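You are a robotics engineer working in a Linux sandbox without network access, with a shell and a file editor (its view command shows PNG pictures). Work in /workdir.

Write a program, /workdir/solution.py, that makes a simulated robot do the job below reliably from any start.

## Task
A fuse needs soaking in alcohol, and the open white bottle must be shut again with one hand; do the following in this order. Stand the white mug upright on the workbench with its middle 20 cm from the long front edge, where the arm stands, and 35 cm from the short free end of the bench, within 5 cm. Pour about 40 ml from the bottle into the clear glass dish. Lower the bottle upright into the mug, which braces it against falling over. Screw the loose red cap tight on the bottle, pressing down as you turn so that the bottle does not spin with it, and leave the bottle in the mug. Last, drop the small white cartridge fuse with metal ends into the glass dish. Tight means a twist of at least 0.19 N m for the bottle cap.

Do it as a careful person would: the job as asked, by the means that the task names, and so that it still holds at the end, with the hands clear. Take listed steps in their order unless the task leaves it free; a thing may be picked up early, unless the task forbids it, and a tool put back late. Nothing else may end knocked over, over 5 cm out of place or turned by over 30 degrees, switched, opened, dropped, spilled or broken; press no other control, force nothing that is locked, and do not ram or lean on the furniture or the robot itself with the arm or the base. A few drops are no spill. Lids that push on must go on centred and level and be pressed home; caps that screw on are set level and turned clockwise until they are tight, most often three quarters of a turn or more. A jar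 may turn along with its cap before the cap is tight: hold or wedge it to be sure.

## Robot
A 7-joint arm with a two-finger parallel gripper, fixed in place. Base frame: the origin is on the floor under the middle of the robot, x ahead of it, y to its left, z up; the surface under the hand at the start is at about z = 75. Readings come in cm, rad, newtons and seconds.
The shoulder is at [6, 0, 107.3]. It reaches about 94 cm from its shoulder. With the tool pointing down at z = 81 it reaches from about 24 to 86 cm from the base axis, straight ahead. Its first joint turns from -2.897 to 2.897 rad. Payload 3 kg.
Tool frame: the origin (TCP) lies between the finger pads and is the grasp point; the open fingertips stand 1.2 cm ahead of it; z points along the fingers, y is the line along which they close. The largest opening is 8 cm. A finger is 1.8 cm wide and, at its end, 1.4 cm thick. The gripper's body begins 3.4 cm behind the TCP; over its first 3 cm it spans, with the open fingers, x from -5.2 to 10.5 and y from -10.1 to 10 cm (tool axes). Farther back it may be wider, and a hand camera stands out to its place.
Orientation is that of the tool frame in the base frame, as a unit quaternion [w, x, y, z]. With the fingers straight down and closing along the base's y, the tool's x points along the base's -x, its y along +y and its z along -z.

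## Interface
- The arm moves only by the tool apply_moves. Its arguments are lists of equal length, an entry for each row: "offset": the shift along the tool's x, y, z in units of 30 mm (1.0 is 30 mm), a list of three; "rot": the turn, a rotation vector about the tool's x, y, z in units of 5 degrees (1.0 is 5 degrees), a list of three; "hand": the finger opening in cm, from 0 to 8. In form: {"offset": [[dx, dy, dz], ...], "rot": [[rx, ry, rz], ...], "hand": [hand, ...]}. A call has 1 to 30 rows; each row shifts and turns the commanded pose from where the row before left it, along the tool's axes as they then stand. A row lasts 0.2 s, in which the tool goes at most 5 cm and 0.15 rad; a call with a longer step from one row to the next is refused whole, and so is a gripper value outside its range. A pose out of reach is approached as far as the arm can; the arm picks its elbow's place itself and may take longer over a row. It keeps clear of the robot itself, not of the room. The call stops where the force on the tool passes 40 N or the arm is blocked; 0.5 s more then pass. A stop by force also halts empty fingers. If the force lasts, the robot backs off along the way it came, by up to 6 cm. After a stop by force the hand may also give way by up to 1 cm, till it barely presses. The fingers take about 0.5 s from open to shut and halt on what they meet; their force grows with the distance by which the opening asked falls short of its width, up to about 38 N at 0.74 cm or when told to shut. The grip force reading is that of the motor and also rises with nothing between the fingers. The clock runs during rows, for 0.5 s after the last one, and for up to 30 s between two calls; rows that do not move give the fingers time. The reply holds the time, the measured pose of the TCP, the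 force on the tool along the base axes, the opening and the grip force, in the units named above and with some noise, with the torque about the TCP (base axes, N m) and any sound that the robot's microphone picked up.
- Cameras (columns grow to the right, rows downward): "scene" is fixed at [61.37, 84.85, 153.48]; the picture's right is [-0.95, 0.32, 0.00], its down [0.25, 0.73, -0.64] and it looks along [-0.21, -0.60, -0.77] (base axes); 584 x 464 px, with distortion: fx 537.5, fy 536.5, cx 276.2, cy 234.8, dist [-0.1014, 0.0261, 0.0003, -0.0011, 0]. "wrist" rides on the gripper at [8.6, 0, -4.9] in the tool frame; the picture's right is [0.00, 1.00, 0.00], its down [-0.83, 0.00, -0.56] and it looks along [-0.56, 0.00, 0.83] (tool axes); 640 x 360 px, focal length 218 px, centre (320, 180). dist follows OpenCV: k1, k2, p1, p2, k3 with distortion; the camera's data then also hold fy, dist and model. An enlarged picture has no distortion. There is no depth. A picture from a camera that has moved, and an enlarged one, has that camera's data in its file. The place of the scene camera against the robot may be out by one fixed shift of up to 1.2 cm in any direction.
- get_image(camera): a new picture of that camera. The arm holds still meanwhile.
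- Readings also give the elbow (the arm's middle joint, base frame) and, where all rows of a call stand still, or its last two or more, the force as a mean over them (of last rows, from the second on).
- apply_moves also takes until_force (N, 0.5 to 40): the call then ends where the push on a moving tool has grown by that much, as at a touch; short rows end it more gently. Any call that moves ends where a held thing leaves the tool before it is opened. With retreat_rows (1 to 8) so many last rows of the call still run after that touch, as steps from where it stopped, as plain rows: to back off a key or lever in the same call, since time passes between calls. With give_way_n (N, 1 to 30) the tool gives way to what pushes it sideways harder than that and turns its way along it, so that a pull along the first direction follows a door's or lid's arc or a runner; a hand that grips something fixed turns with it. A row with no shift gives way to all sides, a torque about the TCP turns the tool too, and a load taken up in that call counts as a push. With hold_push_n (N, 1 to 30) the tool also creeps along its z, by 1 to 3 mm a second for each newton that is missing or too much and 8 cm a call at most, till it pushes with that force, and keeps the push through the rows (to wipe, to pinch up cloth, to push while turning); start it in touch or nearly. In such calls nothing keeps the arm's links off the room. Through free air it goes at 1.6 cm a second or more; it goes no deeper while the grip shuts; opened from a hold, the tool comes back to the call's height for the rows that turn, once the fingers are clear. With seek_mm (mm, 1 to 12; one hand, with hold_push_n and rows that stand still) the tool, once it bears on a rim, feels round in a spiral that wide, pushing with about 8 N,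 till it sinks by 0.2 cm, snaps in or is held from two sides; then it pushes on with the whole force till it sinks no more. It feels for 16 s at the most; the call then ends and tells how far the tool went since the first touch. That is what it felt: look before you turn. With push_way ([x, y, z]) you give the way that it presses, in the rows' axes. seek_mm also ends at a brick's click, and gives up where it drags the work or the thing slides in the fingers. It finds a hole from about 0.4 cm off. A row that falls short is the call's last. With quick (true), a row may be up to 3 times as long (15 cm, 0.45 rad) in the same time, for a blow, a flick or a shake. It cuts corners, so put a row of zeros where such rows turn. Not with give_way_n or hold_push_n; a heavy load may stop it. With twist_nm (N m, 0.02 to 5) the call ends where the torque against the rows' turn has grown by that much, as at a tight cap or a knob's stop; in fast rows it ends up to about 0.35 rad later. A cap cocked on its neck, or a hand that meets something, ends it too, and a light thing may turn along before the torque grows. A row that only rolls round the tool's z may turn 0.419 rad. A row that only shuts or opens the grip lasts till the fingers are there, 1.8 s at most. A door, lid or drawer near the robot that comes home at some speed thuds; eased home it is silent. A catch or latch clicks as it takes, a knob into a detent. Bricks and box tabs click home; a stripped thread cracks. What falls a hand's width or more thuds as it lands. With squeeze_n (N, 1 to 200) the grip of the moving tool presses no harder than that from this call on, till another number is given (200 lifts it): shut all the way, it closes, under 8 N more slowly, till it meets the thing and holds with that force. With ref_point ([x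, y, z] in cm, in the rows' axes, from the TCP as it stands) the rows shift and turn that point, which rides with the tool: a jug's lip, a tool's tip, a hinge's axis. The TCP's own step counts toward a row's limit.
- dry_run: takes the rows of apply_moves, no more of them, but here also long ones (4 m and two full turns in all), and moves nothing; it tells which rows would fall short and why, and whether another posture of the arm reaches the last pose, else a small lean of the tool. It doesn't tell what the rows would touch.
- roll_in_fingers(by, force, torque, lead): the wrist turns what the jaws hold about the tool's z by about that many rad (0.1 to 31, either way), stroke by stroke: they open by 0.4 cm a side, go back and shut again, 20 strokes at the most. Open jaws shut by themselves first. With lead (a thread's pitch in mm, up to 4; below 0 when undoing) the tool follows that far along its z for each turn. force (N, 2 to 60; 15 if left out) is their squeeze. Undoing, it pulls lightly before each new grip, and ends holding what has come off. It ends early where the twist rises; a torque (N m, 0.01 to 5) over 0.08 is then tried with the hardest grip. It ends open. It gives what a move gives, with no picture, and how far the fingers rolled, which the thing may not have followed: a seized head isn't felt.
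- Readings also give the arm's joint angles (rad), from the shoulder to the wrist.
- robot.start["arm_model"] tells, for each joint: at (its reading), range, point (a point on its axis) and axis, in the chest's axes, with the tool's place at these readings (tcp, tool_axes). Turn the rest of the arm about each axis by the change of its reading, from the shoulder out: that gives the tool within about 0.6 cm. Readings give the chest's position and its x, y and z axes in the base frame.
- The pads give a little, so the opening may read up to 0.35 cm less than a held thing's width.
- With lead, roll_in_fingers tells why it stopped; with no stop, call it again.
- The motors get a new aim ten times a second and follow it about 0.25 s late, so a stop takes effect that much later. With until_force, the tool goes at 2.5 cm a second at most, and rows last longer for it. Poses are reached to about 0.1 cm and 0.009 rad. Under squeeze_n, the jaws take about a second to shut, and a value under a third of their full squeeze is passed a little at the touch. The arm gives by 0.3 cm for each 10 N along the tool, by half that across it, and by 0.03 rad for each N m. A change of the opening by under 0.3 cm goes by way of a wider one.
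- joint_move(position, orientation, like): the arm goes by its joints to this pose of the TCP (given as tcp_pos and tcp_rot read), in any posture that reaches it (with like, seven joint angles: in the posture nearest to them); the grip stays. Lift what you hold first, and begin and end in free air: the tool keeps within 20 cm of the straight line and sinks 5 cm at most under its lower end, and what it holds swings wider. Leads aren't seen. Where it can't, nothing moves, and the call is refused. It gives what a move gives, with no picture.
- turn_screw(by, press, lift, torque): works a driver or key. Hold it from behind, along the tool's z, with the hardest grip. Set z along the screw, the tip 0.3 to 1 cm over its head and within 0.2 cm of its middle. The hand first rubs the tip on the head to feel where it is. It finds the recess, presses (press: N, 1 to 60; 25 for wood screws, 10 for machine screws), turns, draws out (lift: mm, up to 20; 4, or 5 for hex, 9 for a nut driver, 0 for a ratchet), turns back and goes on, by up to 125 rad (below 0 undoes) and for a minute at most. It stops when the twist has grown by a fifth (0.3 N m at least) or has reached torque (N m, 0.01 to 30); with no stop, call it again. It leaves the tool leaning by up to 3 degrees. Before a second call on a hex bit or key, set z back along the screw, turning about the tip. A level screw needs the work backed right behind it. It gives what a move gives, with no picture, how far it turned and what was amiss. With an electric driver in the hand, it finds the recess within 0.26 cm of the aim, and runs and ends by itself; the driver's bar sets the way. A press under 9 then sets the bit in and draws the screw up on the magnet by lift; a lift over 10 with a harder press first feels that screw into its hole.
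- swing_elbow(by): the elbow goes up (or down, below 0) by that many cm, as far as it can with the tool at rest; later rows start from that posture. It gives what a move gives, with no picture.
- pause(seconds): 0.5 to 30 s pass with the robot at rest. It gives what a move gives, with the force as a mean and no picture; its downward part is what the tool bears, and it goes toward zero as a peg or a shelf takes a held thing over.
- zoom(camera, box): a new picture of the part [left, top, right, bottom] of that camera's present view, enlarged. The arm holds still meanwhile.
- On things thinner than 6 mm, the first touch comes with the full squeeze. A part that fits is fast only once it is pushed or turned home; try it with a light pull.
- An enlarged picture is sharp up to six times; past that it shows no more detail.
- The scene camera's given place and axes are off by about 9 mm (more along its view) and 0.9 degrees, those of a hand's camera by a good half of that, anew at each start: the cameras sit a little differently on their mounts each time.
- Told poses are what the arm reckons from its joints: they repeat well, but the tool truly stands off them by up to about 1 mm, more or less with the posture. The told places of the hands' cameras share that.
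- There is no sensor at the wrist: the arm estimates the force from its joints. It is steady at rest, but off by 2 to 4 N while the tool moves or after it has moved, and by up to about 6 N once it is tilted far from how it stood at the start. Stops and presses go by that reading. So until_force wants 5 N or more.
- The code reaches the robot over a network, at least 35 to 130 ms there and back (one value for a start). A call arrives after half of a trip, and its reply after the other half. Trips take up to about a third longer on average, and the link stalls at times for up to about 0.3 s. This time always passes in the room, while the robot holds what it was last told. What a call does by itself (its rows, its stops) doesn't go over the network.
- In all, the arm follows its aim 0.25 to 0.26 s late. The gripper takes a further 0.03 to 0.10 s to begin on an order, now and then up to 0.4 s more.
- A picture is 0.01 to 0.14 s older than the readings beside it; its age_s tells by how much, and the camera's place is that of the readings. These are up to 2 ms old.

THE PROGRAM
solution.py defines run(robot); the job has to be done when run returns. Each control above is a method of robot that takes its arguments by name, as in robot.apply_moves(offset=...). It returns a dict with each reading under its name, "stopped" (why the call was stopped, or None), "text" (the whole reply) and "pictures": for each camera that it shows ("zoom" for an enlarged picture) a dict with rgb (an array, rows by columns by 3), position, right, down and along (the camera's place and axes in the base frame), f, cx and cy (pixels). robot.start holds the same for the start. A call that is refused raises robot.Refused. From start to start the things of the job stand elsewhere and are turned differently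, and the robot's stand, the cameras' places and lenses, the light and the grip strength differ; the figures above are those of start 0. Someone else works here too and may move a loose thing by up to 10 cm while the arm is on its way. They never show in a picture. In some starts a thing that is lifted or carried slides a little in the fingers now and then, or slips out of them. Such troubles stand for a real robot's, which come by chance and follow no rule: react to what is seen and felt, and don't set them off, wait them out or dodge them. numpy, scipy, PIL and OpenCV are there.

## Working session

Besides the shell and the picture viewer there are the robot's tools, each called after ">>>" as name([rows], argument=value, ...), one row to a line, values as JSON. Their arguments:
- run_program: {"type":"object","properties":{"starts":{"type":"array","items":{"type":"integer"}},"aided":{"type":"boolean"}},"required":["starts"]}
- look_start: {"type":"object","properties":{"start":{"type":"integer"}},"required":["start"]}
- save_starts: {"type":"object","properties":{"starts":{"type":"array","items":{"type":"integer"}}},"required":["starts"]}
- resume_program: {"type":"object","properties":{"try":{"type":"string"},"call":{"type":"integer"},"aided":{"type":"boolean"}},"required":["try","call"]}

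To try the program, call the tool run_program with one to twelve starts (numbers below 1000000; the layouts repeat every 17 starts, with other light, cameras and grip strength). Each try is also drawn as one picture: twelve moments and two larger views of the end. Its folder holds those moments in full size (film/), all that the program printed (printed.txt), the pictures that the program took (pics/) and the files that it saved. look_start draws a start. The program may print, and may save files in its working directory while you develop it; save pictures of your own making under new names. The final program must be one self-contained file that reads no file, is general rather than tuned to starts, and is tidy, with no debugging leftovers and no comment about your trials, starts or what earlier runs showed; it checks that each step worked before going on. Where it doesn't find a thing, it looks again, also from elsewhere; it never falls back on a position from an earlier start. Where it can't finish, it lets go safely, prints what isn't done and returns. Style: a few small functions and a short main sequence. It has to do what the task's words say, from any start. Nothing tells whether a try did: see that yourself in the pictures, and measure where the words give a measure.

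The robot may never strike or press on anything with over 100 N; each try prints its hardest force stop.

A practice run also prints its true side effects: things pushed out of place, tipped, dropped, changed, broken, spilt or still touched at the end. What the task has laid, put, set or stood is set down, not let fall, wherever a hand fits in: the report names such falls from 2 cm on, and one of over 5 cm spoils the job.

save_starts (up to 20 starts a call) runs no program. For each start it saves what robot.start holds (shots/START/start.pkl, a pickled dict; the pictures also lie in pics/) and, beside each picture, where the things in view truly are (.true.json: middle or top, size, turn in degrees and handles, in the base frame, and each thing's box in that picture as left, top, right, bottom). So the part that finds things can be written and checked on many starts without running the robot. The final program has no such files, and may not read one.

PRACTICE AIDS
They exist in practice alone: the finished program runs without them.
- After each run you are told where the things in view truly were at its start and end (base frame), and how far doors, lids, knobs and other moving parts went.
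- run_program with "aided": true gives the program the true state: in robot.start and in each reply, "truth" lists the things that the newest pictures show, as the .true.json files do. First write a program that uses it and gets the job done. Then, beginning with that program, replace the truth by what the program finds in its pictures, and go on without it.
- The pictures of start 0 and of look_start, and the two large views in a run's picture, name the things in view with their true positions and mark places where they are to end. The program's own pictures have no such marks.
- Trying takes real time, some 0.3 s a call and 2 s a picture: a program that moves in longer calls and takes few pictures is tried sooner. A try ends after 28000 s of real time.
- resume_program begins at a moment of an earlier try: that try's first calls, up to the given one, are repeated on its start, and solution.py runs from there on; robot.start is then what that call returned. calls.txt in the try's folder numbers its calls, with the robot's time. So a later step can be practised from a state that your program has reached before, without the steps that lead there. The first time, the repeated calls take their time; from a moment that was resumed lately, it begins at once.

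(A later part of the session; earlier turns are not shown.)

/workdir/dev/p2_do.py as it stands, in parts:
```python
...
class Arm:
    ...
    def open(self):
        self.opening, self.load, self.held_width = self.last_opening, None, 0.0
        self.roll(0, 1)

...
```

```bash
cd /workdir; grep -E "^(SEE|MOUNT|HANDLE|SEAT|ML|TIP|TWISTS|PRINT)" runs/014_start13/log.txt | cut -c1-170
```

```text
MOUNT [-0.15 -0.01  1.94 -0.75 -0.59  0.18] 1.4s
SEE survey/find/pick_out mug score 1.59 moved 0.01 err [ 0.06 -0.04] 0.0s
SEE survey/find/pick_out bottle score 1.27 moved 0.02 err [-0.01 -0.08] 0.0s
SEE survey/find/pick_out dish score 2.10 moved 0.01 err [-0.02 -0.14] 0.0s
SEE survey/find/pick_out cap score 1.50 moved 0.02 err [ 0.03 -0.09] 0.0s
SEE survey/find/pick_out fuse score 2.02 moved 0.06 err [ 0.14 -0.09] 0.1s
SEE place_mug/find/pick_out mug score 1.57 moved 0.06 err [0.03 0.01] 0.0s
HANDLE 108 106.0
SEE place_mug/pick_up/close_in/check mug score 1.50 moved 0.06 err [0.   0.06] 0.0s
SEE place_mug/pick_up/close_in/check mug score 1.11 moved 0.03 err [0.02 0.09] 0.0s
SEE place_mug/pick_up/close_in/check mug score 1.13 moved 0.22 err [-0.14  0.23] 0.0s
SEE place_mug/pick_up/close_in/check mug score 0.55 moved 0.45 err [0.43 0.2 ] 0.0s
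PRINT place_mug: the mug has been moved
SEE place_mug/find/pick_out mug score 1.58 moved 0.09 err [ 0.01 -0.03] 0.0s
HANDLE 108 106.0
SEE place_mug/pick_up/close_in/check mug score 1.49 moved 0.12 err [-0.01  0.09] 0.0s
SEE place_mug/pick_up/close_in/check mug score 1.11 moved 0.03 err [0.01 0.11] 0.0s
SEE place_mug/pick_up/close_in/check mug score 1.11 moved 0.24 err [-0.17  0.26] 0.0s
SEE place_mug/pick_up/close_in/check mug score 0.58 moved 0.44 err [0.41 0.21] 0.0s
PRINT place_mug: the mug has been moved
SEE place_mug/find/pick_out mug score 1.57 moved 0.09 err [-0.   -0.01] 0.0s
HANDLE 108 106.0
SEE place_mug/pick_up/close_in/check mug score 1.50 moved 0.08 err [0.03 0.07] 0.0s
SEE place_mug/pick_up/close_in/check mug score 1.13 moved 0.03 err [-0.    0.09] 0.0s
SEE place_mug/pick_up/close_in/check mug score 1.09 moved 0.19 err [-0.1   0.21] 0.0s
SEE place_mug/pick_up/close_in/check mug score 0.58 moved 0.42 err [0.4  0.27] 0.0s
PRINT place_mug: the mug has been moved
SEE place_mug/find/pick_out mug score 1.60 moved 0.11 err [-0.   -0.04] 0.0s
HANDLE 108 106.0
SEE place_mug/pick_up/close_in/check mug score 1.51 moved 0.12 err [-0.    0.08] 0.0s
SEE place_mug/pick_up/close_in/check mug score 1.11 moved 0.03 err [0.03 0.1 ] 0.0s
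SEE place_mug/pick_up/close_in/check mug score 1.08 moved 0.14 err [-0.14  0.11] 0.0s
SEE place_mug/pick_up/close_in/check mug score 0.54 moved 0.42 err [0.41 0.16] 0.0s
PRINT place_mug: the mug has been moved
SEE place_mug/find/pick_out mug score 1.60 moved 0.12 err [ 0.07 -0.02] 0.0s
HANDLE 108 106.0
SEE place_mug/pick_up/close_in/check mug score 1.51 moved 0.09 err [0.03 0.07] 0.0s
SEE place_mug/pick_up/close_in/check mug score 1.09 moved 0.06 err [-0.01  0.12] 0.0s
SEE place_mug/pick_up/close_in/check mug score 1.14 moved 0.23 err [-0.18  0.17] 0.0s
SEE place_mug/pick_up/close_in/check mug score 0.60 moved 0.41 err [0.4  0.24] 0.0s
SEE place_mug/check mug score 1.44 moved 0.19 err [-0.01  0.06] 0.0s
SEE pour/find/pick_out bottle score 1.28 moved 0.01 err [-0.01 -0.09] 0.0s
SEE pour/find/pick_out dish score 2.04 moved 0.03 err [-0.   -0.17] 0.0s
SEE pour/find/pick_out mug score 1.61 moved 0.20 err [-0.07  0.02] 0.0s
SEE pour/find/pick_out cap score 1.50 moved 0.04 err [ 0.04 -0.13] 0.0s
SEE pour/take_from_side/pick_up/close_in/check bottle score 1.26 moved 0.21 err [ 0.19 -0.07] 0.0s
SEE pour/take_from_side/pick_up/close_in/check bottle score 1.26 moved 0.04 err [ 0.16 -0.09] 0.0s
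SEE pour/take_from_side/pick_up/close_in/check bottle score 1.24 moved 0.08 err [ 0.11 -0.06] 0.0s
SEE pour/take_from_side/pick_up/close_in/check bottle score 1.04 moved 0.09 err [ 0.1  -0.08] 0.0s
SEE pour/seat/seat bottle score 1.00 moved 0.30 err [ 0.08 -0.12] 0.0s
SEE pour/seat/seat shoulder score 1.68 moved 0.29 err None 0.0s
SEAT [-0.28 -0.29]
SEE pour/check dish score 1.71 moved 0.14 err [ 0.13 -0.14] 0.0s
SEE pour/check dish score 1.79 moved 0.12 err [ 0.12 -0.16] 0.0s
ML 0.0
SEE pour/seat/seat bottle score 1.01 moved 0.25 err [ 0.09 -0.12] 0.0s
SEE pour/seat/seat shoulder score 1.73 moved 0.65 err None 0.0s
SEAT [-0.24  0.64]
PRINT pour: the bottle slid in the fingers
SEE pour/find/pick_out bottle score 1.27 moved 0.31 err [-0.01 -0.14] 0.0s
SEE pour/find/pick_out dish score 2.07 moved 0.13 err [-0.01 -0.17] 0.0s
SEE pour/find/pick_out mug score 1.62 moved 0.02 err [-0.09  0.02] 0.0s
SEE pour/find/pick_out cap score 1.50 moved 0.02 err [ 0.03 -0.12] 0.0s
SEE pour/take_from_side/pick_up/close_in/check bottle score 1.27 moved 0.21 err [ 0.2  -0.13] 0.0s
SEE pour/take_from_side/pick_up/close_in/check bottle score 1.24 moved 0.02 err [ 0.2  -0.11] 0.0s
SEE pour/take_from_side/pick_up/close_in/check bottle score 1.25 moved 0.06 err [ 0.14 -0.13] 0.0s
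SEE pour/take_from_side/pick_up/close_in/check bottle score 0.96 moved 0.08 err [ 0.13 -0.14] 0.0s
SEE pour/seat/seat bottle score 1.00 moved 0.28 err [ 0.13 -0.15] 0.0s
SEE pour/seat/seat shoulder score 1.60 moved 0.56 err None 0.0s
SEAT [-0.27  0.56]
SEE pour/check dish score 1.73 moved 0.12 err [ 0.11 -0.16] 0.0s
SEE pour/check dish score 1.80 moved 0.15 err [ 0.14 -0.16] 0.0s
ML 0.0
SEE pour/seat/seat bottle score 1.00 moved 0.30 err [ 0.08 -0.13] 0.0s
SEE pour/seat/seat shoulder score 1.60 moved 0.64 err None 0.0s
SEAT [-0.29  0.63]
TIP 72.0 across 70
SEE pour/tip/tip/check dish score 2.08 moved 0.09 err [ 0.05 -0.14] 0.0s
SEE pour/check dish score 1.83 moved 0.01 err [ 0.14 -0.16] 0.0s
ML 0.0
SEE pour/seat/seat bottle score 1.01 moved 0.24 err [ 0.2 -0.1] 0.0s
SEE pour/seat/seat shoulder score 1.61 moved 0.71 err None 0.0s
SEAT [-0.24  0.7 ]
TIP 78.0 across 70
SEE pour/tip/tip/check dish score 2.06 moved 0.08 err [ 0.05 -0.16] 0.0s
SEE pour/check dish score 1.86 moved 0.03 err [ 0.11 -0.16] 0.0s
ML 12.4
SEE pour/seat/seat bottle score 1.03 moved 0.31 err [ 0.13 -0.21] 0.0s
SEE pour/seat/seat shoulder score 1.63 moved 0.17 err None 0.0s
SEAT [-0.3  -0.17]
PRINT pour: the bottle slid in the fingers
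SEE pour/find/pick_out bottle score 1.27 moved 0.28 err [ 0.02 -0.14] 0.0s
SEE pour/find/pick_out dish score 2.08 moved 0.11 err [-0.   -0.16] 0.0s
SEE pour/find/pick_out mug score 1.63 moved 0.05 err [-0.07 -0.01] 0.0s
SEE pour/find/pick_out cap score 1.50 moved 0.04 err [ 0.05 -0.15] 0.0s
SEE pour/take_from_side/pick_up/close_in/check bottle score 1.26 moved 0.22 err [ 0.24 -0.11] 0.0s
SEE pour/take_from_side/pick_up/close_in/check bottle score 1.25 moved 0.03 err [ 0.21 -0.11] 0.0s
SEE pour/take_from_side/pick_up/close_in/check bottle score 1.23 moved 0.08 err [ 0.16 -0.1 ] 0.0s
SEE pour/take_from_side/pick_up/close_in/check bottle score 0.97 moved 0.08 err [ 0.16 -0.11] 0.0s
SEE pour/seat/seat bottle score 0.99 moved 0.28 err [ 0.13 -0.08] 0.0s
SEE pour/seat/seat shoulder score 1.67 moved 0.34 err None 0.0s
SEAT [-0.27 -0.33]
SEE pour/check dish score 1.72 moved 0.14 err [ 0.14 -0.15] 0.0s
SEE pour/check dish score 1.84 moved 0.11 err [ 0.11 -0.15] 0.0s
ML 11.5
SEE pour/seat/seat bottle score 1.01 moved 0.24 err [ 0.04 -0.12] 0.0s
SEE pour/seat/seat shoulder score 1.69 moved 0.66 err None 0.0s
SEAT [-0.23  0.66]
PRINT pour: the bottle slid in the fingers
SEE pour/find/pick_out bottle score 1.28 moved 0.27 err [-0.03 -0.12] 0.0s
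SEE pour/find/pick_out dish score 2.06 moved 0.12 err [-0.01 -0.19] 0.0s
SEE pour/find/pick_out mug score 1.61 moved 0.02 err [-0.08 -0.  ] 0.0s
SEE pour/find/pick_out cap score 1.50 moved 0.03 err [ 0.03 -0.14] 0.0s
SEE pour/take_from_side/pick_up/close_in/check bottle score 1.25 moved 0.24 err [ 0.21 -0.08] 0.0s
SEE pour/take_from_side/pick_up/close_in/check bottle score 1.25 moved 0.04 err [ 0.17 -0.08] 0.0s
SEE pour/take_from_side/pick_up/close_in/check bottle score 1.25 moved 0.10 err [ 0.11 -0.07] 0.0s
SEE pour/take_from_side/pick_up/close_in/check bottle score 0.95 moved 0.08 err [ 0.14 -0.07] 0.0s
SEE pour/seat/seat bottle score 0.96 moved 0.17 err [ 0.11 -0.1 ] 0.0s
SEE pour/seat/seat shoulder score 1.65 moved 0.28 err None 0.0s
SEAT [-0.16 -0.28]
SEE pour/check dish score 1.73 moved 0.14 err [ 0.14 -0.16] 0.0s
SEE pour/check dish score 1.82 moved 0.11 err [ 0.1  -0.18] 0.0s
ML 11.5
SEE pour/seat/seat bottle score 0.97 moved 0.25 err [ 0.11 -0.21] 0.0s
SEE pour/seat/seat shoulder score 1.64 moved 0.83 err None 0.0s
SEAT [-0.2   0.81]
PRINT pour: the bottle slid in the fingers
SEE pour/find/pick_out bottle score 1.28 moved 0.23 err [-0.02 -0.08] 0.0s
SEE pour/find/pick_out dish score 2.10 moved 0.10 err [ 0.   -0.18] 0.0s
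SEE pour/find/pick_out mug score 1.61 moved 0.03 err [-0.06  0.01] 0.0s
SEE pour/find/pick_out cap score 1.50 moved 0.03 err [ 0.05 -0.13] 0.0s
SEE pour/take_from_side/pick_up/close_in/check bottle score 1.25 moved 0.25 err [ 0.23 -0.07] 0.0s
SEE pour/take_from_side/pick_up/close_in/check bottle score 1.24 moved 0.07 err [ 0.17 -0.06] 0.0s
SEE pour/take_from_side/pick_up/close_in/check bottle score 1.24 moved 0.12 err [ 0.12 -0.05] 0.0s
SEE pour/take_from_side/pick_up/close_in/check bottle score 0.90 moved 0.14 err [ 0.09 -0.06] 0.0s
SEE pour/seat/seat bottle score 0.93 moved 0.22 err [ 0.09 -0.16] 0.0s
SEE pour/seat/seat shoulder score 1.65 moved 0.31 err None 0.0s
SEAT [-0.19 -0.31]
SEE pour/check dish score 1.68 moved 0.13 err [ 0.13 -0.16] 0.0s
SEE pour/check dish score 1.79 moved 0.14 err [ 0.14 -0.18] 0.0s
ML 12.4
SEE pour/seat/seat bottle score 0.98 moved 0.22 err [ 0.07 -0.14] 0.0s
SEE pour/seat/seat shoulder score 1.58 moved 0.92 err None 0.0s
SEAT [-0.2   0.88]
PRINT pour: the bottle slid in the fingers
SEE pour/find/pick_out bottle score 1.28 moved 0.22 err [ 0.01 -0.17] 0.0s
SEE pour/find/pick_out dish score 2.09 moved 0.15 err [-0.01 -0.18] 0.0s
SEE pour/find/pick_out mug score 1.63 moved 0.04 err [-0.1 -0. ] 0.0s
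SEE pour/find/pick_out cap score 1.50 moved 0.02 err [ 0.03 -0.13] 0.0s
SEE pour/take_from_side/pick_up/close_in/check bottle score 1.27 moved 0.23 err [ 0.23 -0.11] 0.0s
SEE pour/take_from_side/pick_up/close_in/check bottle score 1.24 moved 0.04 err [ 0.22 -0.14] 0.0s
SEE pour/take_from_side/pick_up/close_in/check bottle score 1.24 moved 0.09 err [ 0.14 -0.1 ] 0.0s
SEE pour/take_from_side/pick_up/close_in/check bottle score 0.99 moved 0.08 err [ 0.16 -0.15] 0.0s
SEE pour/seat/seat bottle score 0.99 moved 0.31 err [ 0.16 -0.15] 0.0s
SEE pour/seat/seat shoulder score 1.62 moved 0.18 err None 0.0s
SEAT [-0.29 -0.16]
SEE pour/check dish score 1.71 moved 0.14 err [ 0.13 -0.17] 0.0s
SEE pour/check dish score 1.80 moved 0.11 err [ 0.1  -0.17] 0.0s
ML 11.5
SEE pour/seat/seat bottle score 1.05 moved 0.31 err [ 0.11 -0.06] 0.0s
SEE pour/seat/seat shoulder score 1.68 moved 0.63 err None 0.0s
SEAT [-0.3  0.6]
PRINT pour: the bottle slid in the fingers
PRINT Not done: pour, lower_bottle, set_cap, tighten_cap, drop_fuse
```

```bash
cd /workdir; grep -E "^(SEE|MOUNT|HANDLE|SEAT|ML|TIP|TWISTS|PRINT)" runs/014_start0/log.txt | cut -c1-170
```

```text
MOUNT [-0.18  0.16  0.3  -0.23  0.01  0.01] 1.5s
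SEE survey/find/pick_out mug score 1.56 moved 0.04 err [ 0.03 -0.08] 0.0s
SEE survey/find/pick_out bottle score 1.29 moved 0.02 err [-0.12  0.02] 0.0s
SEE survey/find/pick_out dish score 2.20 moved 0.00 err [-0.01  0.06] 0.0s
SEE survey/find/pick_out cap score 1.49 moved 0.03 err [ 0.07 -0.04] 0.0s
SEE survey/find/pick_out fuse score 0.55 moved 1.02 err [25.45 13.97] 0.0s
SEE survey/find/pick_out fuse score 1.96 moved 0.02 err [ 0.04 -0.  ] 0.1s
SEE place_mug/find/pick_out mug score 1.58 moved 0.07 err [-0.04 -0.09] 0.0s
HANDLE 308 -56.0
SEE place_mug/pick_up/close_in/check mug score 1.52 moved 0.09 err [ 0.05 -0.08] 0.0s
SEE place_mug/pick_up/close_in/check mug score 1.20 moved 0.05 err [ 0.1  -0.09] 0.0s
SEE place_mug/pick_up/close_in/check mug score 1.10 moved 0.03 err [ 0.08 -0.08] 0.0s
SEE place_mug/pick_up/close_in/check mug score 1.23 moved 0.15 err [ 0.19 -0.13] 0.0s
SEE place_mug/check mug score 1.48 moved 0.22 err [ 0.05 -0.02] 0.0s
SEE pour/find/pick_out bottle score 1.30 moved 0.02 err [-0.13  0.02] 0.0s
SEE pour/find/pick_out dish score 2.19 moved 0.01 err [-0.01  0.05] 0.0s
SEE pour/find/pick_out mug score 1.63 moved 0.23 err [-0.07 -0.03] 0.0s
SEE pour/find/pick_out cap score 1.48 moved 0.07 err [ 0.02 -0.1 ] 0.0s
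SEE pour/take_from_side/pick_up/close_in/check bottle score 1.29 moved 0.15 err [0.02 0.06] 0.0s
SEE pour/take_from_side/pick_up/close_in/check bottle score 1.29 moved 0.02 err [0.01 0.08] 0.0s
SEE pour/take_from_side/pick_up/close_in/check bottle score 1.27 moved 0.05 err [-0.03  0.07] 0.0s
SEE pour/take_from_side/pick_up/close_in/check bottle score 1.27 moved 0.04 err [-0.03  0.05] 0.0s
SEE pour/seat/seat bottle score 1.27 moved 0.25 err [0.01 0.07] 0.0s
SEE pour/seat/seat shoulder score 1.83 moved 0.09 err None 0.0s
SEAT [-0.25 -0.09]
SEE pour/check dish score 1.82 moved 0.06 err [0.04 0.04] 0.0s
SEE pour/check dish score 1.86 moved 0.07 err [0.05 0.02] 0.0s
ML 0.0
SEE pour/seat/seat bottle score 1.27 moved 0.26 err [-0.04 -0.05] 0.0s
SEE pour/seat/seat shoulder score 1.99 moved 0.32 err None 0.0s
SEAT [-0.25 -0.32]
PRINT pour: the bottle slid in the fingers
SEE pour/find/pick_out bottle score 1.29 moved 0.27 err [-0.1 -0. ] 0.0s
SEE pour/find/pick_out dish score 2.18 moved 0.10 err [-0.05  0.04] 0.0s
SEE pour/find/pick_out mug score 1.63 moved 0.03 err [-0.09 -0.  ] 0.0s
SEE pour/find/pick_out cap score 1.49 moved 0.02 err [ 0.02 -0.08] 0.0s
SEE pour/take_from_side/pick_up/close_in/check bottle score 1.29 moved 0.11 err [0.01 0.01] 0.0s
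SEE pour/take_from_side/pick_up/close_in/check bottle score 1.29 moved 0.01 err [0.01 0.01] 0.0s
SEE pour/take_from_side/pick_up/close_in/check bottle score 1.28 moved 0.01 err [-0.    0.02] 0.0s
SEE pour/take_from_side/pick_up/close_in/check bottle score 1.27 moved 0.01 err [-0.01  0.01] 0.0s
SEE pour/seat/seat bottle score 1.27 moved 0.24 err [-0.01  0.02] 0.0s
SEE pour/seat/seat shoulder score 1.93 moved 0.15 err None 0.0s
SEAT [-0.24 -0.15]
SEE pour/check dish score 1.80 moved 0.09 err [0.04 0.04] 0.0s
SEE pour/check dish score 1.82 moved 0.09 err [0.05 0.03] 0.0s
ML 0.0
SEE pour/seat/seat bottle score 1.27 moved 0.26 err [ 0.06 -0.04] 0.0s
SEE pour/seat/seat shoulder score 1.99 moved 0.27 err None 0.0s
SEAT [-0.26 -0.27]
TIP 72.0 across 70
SEE pour/tip/tip/check dish score 2.18 moved 0.01 err [0.04 0.04] 0.0s
SEE pour/check dish score 1.85 moved 0.02 err [0.04 0.05] 0.0s
ML 0.0
SEE pour/seat/seat bottle score 1.28 moved 0.25 err [ 0.07 -0.08] 0.0s
SEE pour/seat/seat shoulder score 1.95 moved 0.27 err None 0.0s
SEAT [-0.25 -0.27]
TIP 78.0 across 70
SEE pour/tip/tip/check dish score 2.21 moved 0.02 err [0.04 0.03] 0.0s
SEE pour/check dish score 1.87 moved 0.02 err [0.02 0.04] 0.0s
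ML 8.8
SEE pour/seat/seat bottle score 1.27 moved 0.26 err [-0.    0.01] 0.0s
SEE pour/seat/seat shoulder score 2.01 moved 0.37 err None 0.0s
SEAT [-0.26 -0.37]
PRINT pour: the bottle slid in the fingers
SEE pour/find/pick_out bottle score 1.29 moved 0.22 err [-0.09  0.01] 0.0s
SEE pour/find/pick_out dish score 2.18 moved 0.08 err [-0.05  0.07] 0.0s
SEE pour/find/pick_out mug score 1.64 moved 0.02 err [-0.09  0.01] 0.0s
SEE pour/find/pick_out cap score 1.49 moved 0.02 err [ 0.01 -0.06] 0.0s
SEE pour/take_from_side/pick_up/close_in/check bottle score 1.29 moved 0.11 err [0.02 0.02] 0.0s
SEE pour/take_from_side/pick_up/close_in/check bottle score 1.28 moved 0.02 err [ 0.03 -0.  ] 0.0s
SEE pour/take_from_side/pick_up/close_in/check bottle score 1.28 moved 0.01 err [0.02 0.01] 0.0s
SEE pour/take_from_side/pick_up/close_in/check bottle score 1.28 moved 0.03 err [ 0.03 -0.01] 0.0s
SEE pour/seat/seat bottle score 1.27 moved 0.37 err [ 0.06 -0.02] 0.0s
SEE pour/seat/seat shoulder score 2.11 moved 0.18 err None 0.0s
SEAT [-0.37 -0.18]
SEE pour/check dish score 1.83 moved 0.07 err [0.02 0.05] 0.0s
SEE pour/check dish score 1.87 moved 0.10 err [0.05 0.04] 0.0s
ML 8.8
SEE pour/seat/seat bottle score 1.29 moved 0.41 err [ 0.06 -0.1 ] 0.0s
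SEE pour/seat/seat shoulder score 2.07 moved 0.16 err None 0.0s
SEAT [-0.41 -0.16]
TIP 76.8 across 70
SEE pour/tip/tip/check dish score 2.21 moved 0.03 err [0.03 0.02] 0.0s
SEE pour/check dish score 1.86 moved 0.02 err [0.02 0.05] 0.0s
ML 8.8
SEE pour/seat/seat bottle score 1.28 moved 0.42 err [ 0.12 -0.08] 0.0s
SEE pour/seat/seat shoulder score 2.01 moved 0.16 err None 0.0s
SEAT [-0.42 -0.16]
TIP 81.5 across 70
SEE pour/tip/tip/check dish score 2.19 moved 0.01 err [0.03 0.06] 0.0s
SEE pour/check dish score 1.90 moved 0.03 err [0.04 0.04] 0.0s
ML 31.8
SEE pour/seat/seat bottle score 1.28 moved 0.45 err [ 0.1  -0.09] 0.0s
SEE pour/seat/seat shoulder score 2.02 moved 0.18 err None 0.0s
SEAT [-0.44 -0.18]
TIP 83.2 across 70
SEE pour/tip/tip/check dish score 2.15 moved 0.01 err [0.04 0.02] 0.0s
SEE pour/check dish score 1.85 moved 0.01 err [0.04 0.04] 0.0s
ML 40.6
PRINT The dish holds about 41 ml.
SEE lower_bottle/place_mug/find/pick_out mug score 1.49 moved 0.10 err [-0.01 -0.04] 0.0s
HANDLE 312 -55.0
SEE lower_bottle/find/pick_out bottle score 1.29 moved 0.09 err [-0.15  0.08] 0.0s
SEE lower_bottle/take_by_neck/pick_up/close_in/check bottle score 1.28 moved 0.08 err [-0.11  0.  ] 0.0s
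SEE lower_bottle/take_by_neck/pick_up/close_in/check bottle score 1.28 moved 0.02 err [-0.1   0.02] 0.0s
SEE lower_bottle/take_by_neck/pick_up/close_in/check bottle score 1.26 moved 0.03 err [-0.08  0.01] 0.0s
SEE lower_bottle/take_by_neck/pick_up/close_in/check bottle score 1.19 moved 0.05 err [-0.08  0.04] 0.0s
SEE lower_bottle/check mug score 0.56 moved 0.12 err [-0.11 -0.11] 0.0s
SEE set_cap/find/pick_out bottle score 1.28 moved 0.04 err [-0.06  0.03] 0.0s
SEE set_cap/find/pick_out cap score 1.50 moved 0.05 err [ 0.02 -0.01] 0.0s
SEE set_cap/find/pick_out dish score 2.00 moved 0.11 err [-0.07  0.05] 0.0s
SEE set_cap/pick_up/close_in/check cap score 1.54 moved 0.17 err [-0.04  0.15] 0.0s
SEE set_cap/pick_up/close_in/check cap score 1.54 moved 0.06 err [-0.05  0.21] 0.0s
SEE set_cap/pick_up/close_in/check cap score 1.53 moved 0.06 err [-0.04  0.22] 0.0s
SEE set_cap/pick_up/close_in/check cap score 1.53 moved 0.12 err [-0.06  0.27] 0.0s
SEE set_cap/check bottle score 1.27 moved 0.07 err [-0.02 -0.03] 0.0s
PRINT set_cap: the cap met something on its way down
SEE set_cap/find/pick_out bottle score 1.29 moved 0.02 err [-0.05  0.01] 0.0s
SEE set_cap/find/pick_out cap score 1.50 moved 0.12 err [-0.03  0.11] 0.0s
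SEE set_cap/find/pick_out dish score 2.01 moved 0.05 err [-0.04  0.02] 0.0s
SEE set_cap/pick_up/close_in/check cap score 1.54 moved 0.15 err [-0.04  0.26] 0.0s
SEE set_cap/pick_up/close_in/check cap score 1.54 moved 0.03 err [-0.05  0.28] 0.0s
SEE set_cap/pick_up/close_in/check cap score 1.54 moved 0.01 err [-0.05  0.27] 0.0s
SEE set_cap/pick_up/close_in/check cap score 1.53 moved 0.05 err [-0.05  0.31] 0.0s
SEE set_cap/check bottle score 1.27 moved 0.08 err [-0.03 -0.06] 0.0s
PRINT set_cap: the cap met something on its way down
SEE set_cap/find/pick_out bottle score 1.29 moved 0.02 err [-0.03 -0.08] 0.0s
SEE set_cap/find/pick_out cap score 1.50 moved 0.23 err [0.01 0.03] 0.0s
SEE set_cap/find/pick_out dish score 1.99 moved 0.03 err [-0.05  0.05] 0.0s
SEE set_cap/pick_up/close_in/check cap score 1.54 moved 0.16 err [-0.03  0.18] 0.0s
SEE set_cap/pick_up/close_in/check cap score 1.54 moved 0.07 err [-0.04  0.25] 0.0s
SEE set_cap/pick_up/close_in/check cap score 1.54 moved 0.04 err [-0.05  0.21] 0.0s
SEE set_cap/pick_up/close_in/check cap score 1.53 moved 0.11 err [-0.07  0.29] 0.0s
SEE set_cap/check bottle score 1.29 moved 0.03 err [-0.03 -0.11] 0.0s
PRINT set_cap: the cap met something on its way down
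SEE set_cap/find/pick_out bottle score 1.29 moved 0.00 err [-0.04 -0.08] 0.0s
SEE set_cap/find/pick_out cap score 1.50 moved 0.12 err [-0.01  0.06] 0.0s
SEE set_cap/find/pick_out dish score 2.02 moved 0.06 err [-0.    0.08] 0.0s
SEE set_cap/pick_up/close_in/check cap score 1.54 moved 0.09 err [-0.04  0.14] 0.0s
SEE set_cap/pick_up/close_in/check cap score 1.54 moved 0.14 err [-0.06  0.28] 0.0s
SEE set_cap/pick_up/close_in/check cap score 1.54 moved 0.09 err [-0.03  0.22] 0.0s
SEE set_cap/pick_up/close_in/check cap score 1.53 moved 0.17 err [-0.05  0.31] 0.0s
SEE set_cap/check bottle score 1.28 moved 0.02 err [-0.02 -0.1 ] 0.0s
PRINT set_cap: the cap met something on its way down
SEE set_cap/find/pick_out bottle score 1.29 moved 0.01 err [-0.04 -0.09] 0.0s
SEE set_cap/find/pick_out cap score 1.50 moved 0.12 err [0.05 0.06] 0.0s
SEE set_cap/find/pick_out dish score 2.01 moved 0.04 err [-0.03  0.06] 0.0s
SEE set_cap/pick_up/close_in/check cap score 1.53 moved 0.11 err [-0.02  0.15] 0.0s
SEE set_cap/pick_up/close_in/check cap score 1.54 moved 0.08 err [0.01 0.22] 0.0s
SEE set_cap/pick_up/close_in/check cap score 1.54 moved 0.09 err [0.02 0.23] 0.0s
SEE set_cap/pick_up/close_in/check cap score 1.53 moved 0.11 err [-0.    0.26] 0.0s
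SEE set_cap/check bottle score 1.29 moved 0.03 err [-0.02 -0.11] 0.0s
SEE tighten_cap/find/pick_out cap score 1.53 moved 0.16 err [0.02 0.12] 0.0s
SEE tighten_cap/close_in/check cap score 1.53 moved 0.25 err [-0.19 -0.02] 0.0s
SEE tighten_cap/close_in/check cap score 1.53 moved 0.07 err [-0.25 -0.03] 0.0s
SEE tighten_cap/close_in/check cap score 1.53 moved 0.09 err [-0.26 -0.07] 0.0s
SEE tighten_cap/close_in/check cap score 1.47 moved 0.22 err [-0.38 -0.1 ] 0.0s
TWISTS 6 4 12 6 3 1 6 10 -5 6
TWISTS 12 23 24 28 23
SEE drop_fuse/find/pick_out fuse score 1.73 moved 0.05 err [-0.01  0.02] 0.0s
SEE drop_fuse/find/pick_out dish score 2.04 moved 0.03 err [-0.05  0.04] 0.0s
SEE drop_fuse/pick_up/close_in/check fuse score 2.19 moved 0.13 err [-0.06  0.14] 0.1s
SEE drop_fuse/pick_up/close_in/check fuse score 0.33 moved 0.45 err [-3.92 -4.26] 0.1s
PRINT drop_fuse: the fuse has been moved
SEE drop_fuse/find/pick_out fuse score 0.27 moved 0.14 err [-4.28 -4.1 ] 0.1s
SEE drop_fuse/find/pick_out dish score 2.03 moved 0.02 err [-0.03  0.05] 0.0s
SEE drop_fuse/find/pick_out fuse score 0.29 moved 0.26 err [-4.11 -4.17] 0.1s
SEE drop_fuse/find/pick_out fuse score 0.30 moved 0.09 err [-4.3  -4.04] 0.1s
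SEE drop_fuse/find/pick_out fuse score 0.76 moved 0.95 err [21.19  9.78] 0.1s
SEE drop_fuse/find/pick_out fuse score 1.87 moved 0.01 err [-0.05 -0.07] 0.1s
SEE drop_fuse/pick_up/close_in/check fuse score 2.06 moved 0.24 err [-0.14  0.15] 0.1s
SEE drop_fuse/pick_up/close_in/check fuse score 2.03 moved 0.07 err [-0.19  0.1 ] 0.1s
SEE drop_fuse/pick_up/close_in/check fuse score 1.95 moved 0.14 err [-0.28  0.19] 0.1s
SEE drop_fuse/pick_up/close_in/check fuse score 1.70 moved 0.13 err [-0.25  0.21] 0.1s
SEE drop_fuse/check dish score 1.78 moved 0.06 err [0.02 0.03] 0.0s
SEE drop_fuse/check fuse score 1.35 moved 0.73 err [-0.25  0.45] 0.1s
PRINT All done.
```

```bash
cd /workdir; cat > dev/lg.py <<'E'
import sys,re
f,pat=sys.argv[1],sys.argv[2]
names=sys.argv[3].split(',') if len(sys.argv)>3 else []
for l in open(f'runs/{f}/log.txt'):
    if not re.search(pat,l): continue
    l=l.rstrip()
    if l.startswith('#'):
        a,b=l.split(' | '); T=eval(b)
        a=re.sub(r" q \[[^\]]*\]",'',a)
        print(a,'|',*[f'{n}{T.get(n)}' for n in names])
    else: print(l[:150])
E
python3 dev/lg.py 014_start0 "^#.*set_cap.*(lower|shut|set_cap/move)" cap,bottle | cut -c1-290
```

```text
#221 set_cap/pick_up/shut/roll 312.6 [43.77, 37.0, 76.43] F [0.0, 0.8, -0.5] tz 0.15 gap 3.26 37.8   | cap(43.8, 36.8, 75.8, -135.0, 0) bottle(28.3, 68.0, 81.6, -128.0, 0)
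#228 set_cap/put_down/lower 323.7 [28.26, 67.97, 88.88] F [-0.1, 0.6, 2.2] tz 0.14 gap 3.26 37.8 stopped in row 6: the force on the tool changed by as much as was aske  | cap(28.3, 67.8, 88.2, -147.0, 1) bottle(28.3, 68.0, 81.6, -128.0, 0)
#229 set_cap/put_down/lower 324.9 [28.25, 68.0, 88.88] F [-0.1, 1.8, 2.1] tz 0.09 gap 3.26 37.5 stopped in row 3: the force on the tool changed by as much as was aske  | cap(28.3, 67.8, 88.2, -147.0, 1) bottle(28.3, 68.0, 81.6, -128.0, 0)
#255 set_cap/pick_up/shut/roll 363.4 [43.84, 37.04, 76.47] F [-1.0, 1.5, 0.0] tz 0.13 gap 3.23 38.2   | cap(43.8, 36.8, 75.8, -135.0, 0) bottle(28.3, 68.0, 81.6, -128.0, 0)
#262 set_cap/put_down/lower 374.1 [28.25, 67.96, 88.93] F [1.0, 0.7, 0.4] tz 0.08 gap 3.23 37.7 stopped in row 5: the force on the tool changed by as much as was aske  | cap(28.3, 67.8, 88.2, -133.0, 0) bottle(28.3, 68.1, 81.6, -128.0, 0)
#263 set_cap/put_down/lower 375.2 [28.25, 68.0, 88.93] F [0.1, -0.4, 0.3] tz -0.05 gap 3.23 37.9 stopped in row 3: the force on the tool changed by as much as was aske  | cap(28.3, 67.8, 88.2, -133.0, 0) bottle(28.3, 68.1, 81.6, -128.0, 0)
#289 set_cap/pick_up/shut/roll 413.8 [43.75, 37.0, 76.45] F [-0.2, 1.7, 1.0] tz 0.24 gap 3.26 37.6   | cap(43.8, 36.8, 75.8, -135.0, 0) bottle(28.3, 68.1, 81.6, -128.0, 0)
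#296 set_cap/put_down/lower 424.7 [28.23, 68.07, 88.92] F [0.0, 2.0, 1.4] tz 0.14 gap 3.26 37.8 stopped in row 6: the force on the tool changed by as much as was aske  | cap(28.2, 67.9, 88.2, -148.0, 0) bottle(28.3, 68.1, 81.6, -128.0, 0)
#297 set_cap/put_down/lower 425.9 [28.23, 68.04, 88.91] F [-0.7, 1.8, 0.1] tz 0.03 gap 3.26 37.9 stopped in row 3: the force on the tool changed by as much as was aske  | cap(28.2, 67.8, 88.2, -148.0, 1) bottle(28.3, 68.1, 81.6, -128.0, 0)
#323 set_cap/pick_up/shut/roll 463.8 [43.87, 37.05, 76.44] F [-0.4, 1.7, 0.8] tz 0.19 gap 3.23 37.8   | cap(43.9, 36.9, 75.8, -135.0, 0) bottle(28.3, 68.1, 81.6, -128.0, 0)
#330 set_cap/put_down/lower 474.8 [28.24, 68.03, 88.93] F [-0.4, 1.5, -0.4] tz 0.08 gap 3.23 38.3 stopped in row 6: the force on the tool changed by as much as was aske  | cap(28.2, 67.8, 88.2, -133.0, 0) bottle(28.3, 68.1, 81.6, -128.0, 0)
#331 set_cap/put_down/lower 475.9 [28.25, 68.06, 88.93] F [-1.6, 1.3, 0.0] tz 0.1 gap 3.23 37.7 stopped in row 3: the force on the tool changed by as much as was aske  | cap(28.3, 67.9, 88.2, -133.0, 0) bottle(28.3, 68.1, 81.6, -128.0, 0)
#357 set_cap/pick_up/shut/roll 515.4 [43.85, 37.01, 76.37] F [0.5, 2.1, 0.6] tz 0.09 gap 3.23 38.6   | cap(43.9, 36.9, 75.8, -135.0, 0) bottle(28.3, 68.1, 81.6, -128.0, 0)
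#364 set_cap/put_down/lower 526.5 [28.25, 67.98, 88.83] F [-0.5, 0.8, 0.5] tz 0.09 gap 3.23 37.5 stopped in row 7: the force on the tool changed by as much as was aske  | cap(28.3, 67.9, 88.2, -134.0, 1) bottle(28.3, 68.1, 81.6, -128.0, 0)
#365 set_cap/put_down/lower 528.1 [28.15, 68.01, 87.98] F [-0.4, 0.8, 0.7] tz 0.11 gap 3.23 37.8 stopped in row 5: the force on the tool changed by as much as was aske  | cap(28.2, 67.9, 87.4, -134.0, 0) bottle(28.2, 67.9, 81.6, -127.0, 0)
```

```bash
cd /workdir; python3 dev/lg.py 014_start0 "^#.*tighten" cap,bottle | cut -c1-290 | tail -32; cat dev/mont.py dev/show.py | head -50
```

```text
#372 tighten_cap/close_in/travel 536.5 [28.16, 68.03, 98.06] F [-0.1, 1.4, 0.2] tz 0.01 gap 5.22 0.1   | cap(28.1, 67.9, 87.4, -134.0, 0) bottle(28.1, 67.9, 81.6, -127.0, 0)
#373 tighten_cap/close_in/move 537.4 [28.07, 68.07, 97.96] F [0.3, 1.1, 1.0] tz -0.01 gap 5.22 0.1   | cap(28.1, 67.9, 87.4, -134.0, 0) bottle(28.1, 67.9, 81.6, -127.0, 0)
#374 tighten_cap/close_in/move 539.1 [28.13, 68.01, 95.06] F [0.9, 0.9, 0.7] tz 0.1 gap 5.22 0.1   | cap(28.1, 67.9, 87.4, -134.0, 0) bottle(28.1, 67.9, 81.6, -127.0, 0)
#377 tighten_cap/close_in/move 541.0 [27.96, 67.89, 92.04] F [-0.5, 1.1, 0.0] tz 0.02 gap 5.22 0.0   | cap(28.1, 67.9, 87.4, -134.0, 0) bottle(28.1, 67.9, 81.6, -127.0, 0)
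#379 tighten_cap/close_in/move 542.4 [27.82, 67.84, 90.02] F [0.3, 1.7, 0.2] tz 0.07 gap 5.22 0.1   | cap(28.1, 67.9, 87.4, -134.0, 0) bottle(28.1, 67.9, 81.6, -127.0, 0)
#381 tighten_cap/close_in/move 543.8 [27.94, 67.88, 88.05] F [-0.8, 1.5, 1.1] tz 0.08 gap 5.22 0.1   | cap(28.1, 67.9, 87.4, -134.0, 0) bottle(28.1, 67.9, 81.6, -127.0, 0)
#383 tighten_cap/press_and_turn/press_and_turn/shut/roll 544.9 [27.98, 67.85, 88.07] F [-0.6, 1.3, 1.0] tz 0.1 gap 3.26 38.2   | cap(28.2, 67.9, 87.4, -134.0, 0) bottle(28.2, 67.9, 81.6, -127.0, 0)
#384 tighten_cap/press_and_turn/press_and_turn/roll 547.0 [28.0, 67.95, 88.09] F [-0.9, -1.9, 15.2] tz 0.03 gap 3.26 37.5   | cap(28.2, 68.0, 87.4, -134.0, 0) bottle(28.2, 68.0, 81.6, -127.0, 0)
#385 tighten_cap/press_and_turn/press_and_turn/roll 549.0 [27.98, 68.0, 88.07] F [0.6, 1.4, 13.8] tz 0.06 gap 3.26 37.5   | cap(28.2, 68.0, 87.4, -153.0, 0) bottle(28.2, 68.0, 81.6, -127.0, 0)
#386 tighten_cap/press_and_turn/press_and_turn/roll 550.9 [28.01, 68.09, 88.04] F [-0.4, -0.4, 16.5] tz 0.04 gap 3.26 38.4   | cap(28.2, 68.0, 87.3, -173.0, 0) bottle(28.2, 68.0, 81.6, -127.0, 0)
#387 tighten_cap/press_and_turn/press_and_turn/roll 552.9 [28.03, 68.13, 88.01] F [-0.1, 1.7, 14.8] tz 0.12 gap 3.26 37.9   | cap(28.2, 68.0, 87.3, 167.0, 0) bottle(28.2, 68.0, 81.6, -128.0, 0)
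#388 tighten_cap/press_and_turn/press_and_turn/roll 554.8 [28.08, 68.15, 87.97] F [1.1, 1.9, 16.0] tz 0.06 gap 3.26 37.6   | cap(28.2, 68.0, 87.3, 147.0, 0) bottle(28.2, 68.0, 81.6, -128.0, 0)
#389 tighten_cap/press_and_turn/press_and_turn/roll 556.8 [28.13, 68.18, 87.95] F [1.2, 2.3, 13.2] tz 0.03 gap 3.26 37.9   | cap(28.2, 68.0, 87.3, 127.0, 0) bottle(28.2, 68.0, 81.6, -128.0, 0)
#390 tighten_cap/press_and_turn/press_and_turn/roll 558.7 [28.14, 68.12, 87.95] F [2.2, 4.2, 15.7] tz 0.01 gap 3.26 38.1   | cap(28.2, 67.9, 87.3, 107.0, 0) bottle(28.2, 67.9, 81.6, -129.0, 0)
#391 tighten_cap/press_and_turn/press_and_turn/roll 560.8 [28.14, 68.14, 87.92] F [4.5, 2.4, 13.0] tz 0.06 gap 3.26 37.9   | cap(28.1, 67.9, 87.2, 86.0, 0) bottle(28.1, 67.9, 81.6, -129.0, 0)
#392 tighten_cap/press_and_turn/press_and_turn/roll 562.8 [28.22, 68.08, 87.89] F [3.5, -0.1, 15.9] tz 0.1 gap 3.26 38.1   | cap(28.1, 67.9, 87.2, 67.0, 0) bottle(28.1, 67.9, 81.6, -129.0, 0)
#393 tighten_cap/press_and_turn/press_and_turn/roll 564.7 [28.22, 68.03, 87.87] F [2.1, 0.6, 15.7] tz -0.05 gap 3.26 37.8   | cap(28.1, 67.9, 87.2, 46.0, 0) bottle(28.1, 67.9, 81.6, -130.0, 0)
#394 tighten_cap/press_and_turn/press_and_turn/roll 566.7 [28.18, 68.02, 87.85] F [2.6, 0.2, 15.3] tz 0.06 gap 3.26 37.8   | cap(28.0, 68.0, 87.2, 27.0, 0) bottle(28.0, 68.0, 81.6, -130.0, 0)
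#395 tighten_cap/press_and_turn/press_and_turn/roll 568.4 [27.98, 67.87, 87.85] F [0.1, 2.8, 2.1] tz 0.08 gap 3.26 37.3   | cap(27.8, 67.8, 87.2, 27.0, 0) bottle(27.8, 67.8, 81.6, -130.0, 0)
#396 tighten_cap/press_and_turn/press_and_turn/open/roll 569.4 [27.98, 67.87, 87.85] F [-0.1, 2.8, 1.3] tz 0.08 gap 5.15 0.1   | cap(27.8, 67.8, 87.2, 27.0, 0) bottle(27.8, 67.8, 81.6, -130.0, 0)
#397 tighten_cap/move 575.3 [27.96, 67.89, 87.82] F [-0.9, 0.9, -0.8] tz 0.11 gap 5.15 0.1   | cap(27.8, 67.8, 87.2, 27.0, 0) bottle(27.8, 67.8, 81.6, -130.0, 0)
#398 tighten_cap/press_and_turn/press_and_turn/shut/roll 576.3 [27.98, 67.9, 87.81] F [-0.8, 1.6, -0.9] tz 0.06 gap 3.23 38.3   | cap(27.8, 67.8, 87.2, 27.0, 0) bottle(27.8, 67.8, 81.6, -130.0, 0)
#399 tighten_cap/press_and_turn/press_and_turn/roll 578.4 [28.03, 68.05, 87.82] F [-2.9, -6.1, 29.9] tz 0.05 gap 3.23 38.4   | cap(27.8, 67.9, 87.1, 27.0, 0) bottle(27.8, 67.9, 81.6, -130.0, 0)
#400 tighten_cap/press_and_turn/press_and_turn/roll 582.6 [28.04, 68.1, 87.77] F [-1.6, -5.1, 28.8] tz 0.12 gap 3.23 37.7   | cap(27.8, 68.2, 87.1, -31.0, 0) bottle(27.8, 68.2, 81.6, -134.0, 0)
#401 tighten_cap/press_and_turn/press_and_turn/roll 583.7 [28.04, 68.12, 87.76] F [-2.3, -4.8, 28.6] tz 0.23 gap 3.23 37.7   | cap(27.8, 68.3, 87.1, -35.0, 0) bottle(27.8, 68.3, 81.6, -135.0, 0)
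#402 tighten_cap/press_and_turn/press_and_turn/roll 584.9 [28.02, 68.19, 87.74] F [-1.7, -4.4, 30.6] tz 0.24 gap 3.23 38.3   | cap(27.8, 68.4, 87.1, -39.0, 0) bottle(27.8, 68.3, 81.6, -136.0, 0)
#403 tighten_cap/press_and_turn/press_and_turn/roll 586.0 [28.0, 68.23, 87.74] F [-1.3, -3.3, 28.9] tz 0.28 gap 3.23 37.6   | cap(27.8, 68.4, 87.1, -43.0, 0) bottle(27.8, 68.4, 81.6, -139.0, 0)
#404 tighten_cap/press_and_turn/press_and_turn/roll 587.2 [28.04, 68.21, 87.73] F [-0.7, -0.1, 30.0] tz 0.23 gap 3.23 38.6   | cap(27.9, 68.4, 87.1, -47.0, 0) bottle(27.9, 68.4, 81.6, -141.0, 0)
#405 tighten_cap/press_and_turn/press_and_turn/roll 589.0 [27.98, 67.88, 87.74] F [0.1, 3.0, 3.2] tz 0.02 gap 3.23 38.0   | cap(27.8, 68.1, 87.1, -47.0, 0) bottle(27.8, 68.1, 81.6, -141.0, 0)
#406 tighten_cap/press_and_turn/press_and_turn/open/roll 589.9 [27.97, 67.89, 87.64] F [-0.7, 1.3, 0.3] tz 0.11 gap 5.22 0.1   | cap(27.8, 68.1, 87.1, -47.0, 0) bottle(27.8, 68.1, 81.6, -141.0, 0)
#407 tighten_cap/back_off/open/roll 590.7 [27.97, 67.89, 87.66] F [-0.4, 1.5, 0.0] tz 0.09 gap 5.22 0.0   | cap(27.8, 68.1, 87.1, -47.0, 0) bottle(27.8, 68.1, 81.6, -141.0, 0)
#408 tighten_cap/back_off 591.8 [27.95, 67.84, 94.59] F [0.2, 3.1, 0.1] tz -0.07 gap 5.22 0.1   | cap(27.8, 68.1, 87.1, -47.0, 0) bottle(27.8, 68.1, 81.6, -141.0, 0)
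import sys, numpy as np
from PIL import Image, ImageDraw
def mont(files,out,cols=3,w=640,h=360):
    rows=(len(files)+cols-1)//cols
    M=Image.new('RGB',(cols*w,rows*h))
    for i,f in enumerate(files):
        im=Image.open(f).convert('RGB') if isinstance(f,str) else Image.fromarray(f)
        s=min(w/im.width,h/im.height); im=im.resize((int(im.width*s),int(im.height*s)),Image.LANCZOS)
        if isinstance(f,str): ImageDraw.Draw(im).text((3,3),f.split('/')[-1],fill=(255,0,255))
        M.paste(im,((i%cols)*w,(i//cols)*h))
    M.save(out)
if __name__=='__main__':
    mont(sys.argv[4:],sys.argv[1],int(sys.argv[2]),int(sys.argv[3]),int(sys.argv[3])*9//16)
import sys,pickle
from mont import mont
# show.py cols width tags(comma) runs...
ims=[]
for r in sys.argv[4:]:
    D=pickle.load(open(r+'/data.pkl','rb'))
    for t in sys.argv[3].split(','):
        x=[d for d in D if d['tag']==t]
        if x: ims.append(x[-1]['pic']['rgb'])
w=int(sys.argv[2]); mont(ims,'/workdir/pics/m.png',int(sys.argv[1]),w,w*9//16)
```

```bash
cd /workdir; sed -n 222,232p runs/014_start0/calls.txt | cut -c1-200; cp solution.py dev/sol_014.py; cat > solution.py <<'E'
import numpy as np
def show(tag,r):
    T={t['name']:t for t in r.get('truth',[])}
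    print(tag,r['t'],r['tcp_pos'],r['force'],r['stopped'],[(T[n]['centre'],T[n]['tilt']) for n in('bottle cap','alcohol bottle') if n in T])
def run(robot):
    show('start',robot.start)
    z=[[0,0,0]]
    r=robot.apply_moves(offset=z*3,rot=z*3,hand=[0]*3,hold_push_n=10,seek_mm=5); show('seek',r); print(r['text'])
    r=robot.apply_moves(offset=z*6,rot=z*6,hand=[0]*6,hold_push_n=2); show('unl',r)
E
```

```text
222 315.8 s apply_moves
223 319.9 s apply_moves
224 319.9 s get_image
225 320.0 s zoom
226 321.1 s apply_moves
227 321.9 s apply_moves
228 323.7 s apply_moves
229 324.9 s apply_moves
230 325.8 s apply_moves
231 330.0 s apply_moves
232 336.5 s apply_moves
```

>>> resume_program(try="014_start0", call=228, aided=true)

```text
start 0: the program ran to its end; ended at 343 s after 2 calls; force stops 0; side effects: alcohol cap is still touched; picture: runs/015_start0/film.png
truly, at the start (base frame, cm): mug middle [68.0, 27.9, 79.7], turned -56.0 degrees; workbench top top [80.6, 45.3, 75.0], turned -135.0 degrees; alcohol bottle middle [49.4, 50.3, 80.9], turned -127.0 degrees; glass dish middle [52.3, 31.5, 76.6], turned -153.0 degrees; cartridge fuse middle [31.8, 48.8, 75.3], turned -135.0 degrees; bottle cap middle [43.8, 36.8, 75.7], turned -135.0 degrees
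truly, at the end (base frame, cm): mug middle [29.3, 66.5, 79.7], turned -55.0 degrees; workbench top top [80.6, 45.3, 75.0], turned -135.0 degrees; alcohol bottle middle [28.1, 67.9, 81.7], turned -128.0 degrees; glass dish middle [52.3, 31.5, 76.6], turned -153.0 degrees; cartridge fuse middle [31.8, 48.8, 75.3], turned -135.0 degrees; bottle cap middle [27.9, 67.4, 88.3], turned -147.0 degrees; cross screwdriver middle [49.9, 76.0, 76.5], turned -130.0 degrees; magnifying glass middle [26.2, 96.9, 75.9], turned -115.0 degrees; antistatic brush middle [60.9, 76.5, 75.6], turned -127.0 degrees; controller board middle [61.5, 61.5, 75.8], turned -38.0 degrees
truly, parts that move: fume extractor switch turns from -12 (shut) to 12 (open) degrees: -12 at the start, -12 to -12 on the way, -12 at the end; extractor rotor turns from 0 (shut) to 360 (open) degrees: 0 at the start, 0 to 0 on the way, 0 at the end
start 323.7 [28.27, 67.95, 88.9] [-0.1, 0.6, 2.2] stopped in row 6: the force on the tool changed by as much as was asked; the commanded pose now lies on the row's line, as far along as the tool got [([28.3, 67.8, 88.2], 1), ([28.3, 68.0, 81.6], 0)]
seek 340.9 [27.99, 67.61, 88.94] [3.1, 2.7, 6.8] None [([28.0, 67.4, 88.3], 2), ([28.1, 67.9, 81.7], 2)]
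t: 340.9
tcp_pos: [27.99, 67.61, 88.94]
tcp_rot: [-0.006, 0.71, -0.704, 0.0]
force: [3.1, 2.7, 6.8]
mean force: [-0.41, 1.21, 7.76]
wrist_torque: [0.08, -0.02, 0.16]
finger_gap: 3.26
grasp_force: 38.3
joint angles: [1.117, 0.703, 0.176, 1.525, -0.15, 0.915, -0.237]
elbow: [16.39, 24.6, 126.1]
joints allow a turn about the tool's z of: [2.793, -3.665]
the tool went since the first touch: [-0.29, -0.42, 0.05]
chest position: [0.02, -0.02, 107.29]
chest axes: [[1.0, 0.0, 0.0], [0.0, 1.0, 0.0002], [0.0, -0.0002, 1.0]]
unl 342.6 [27.89, 67.56, 89.0] [1.8, 2.7, 1.5] None [([27.9, 67.4, 88.3], 1), ([28.1, 67.9, 81.7], 2)]
```

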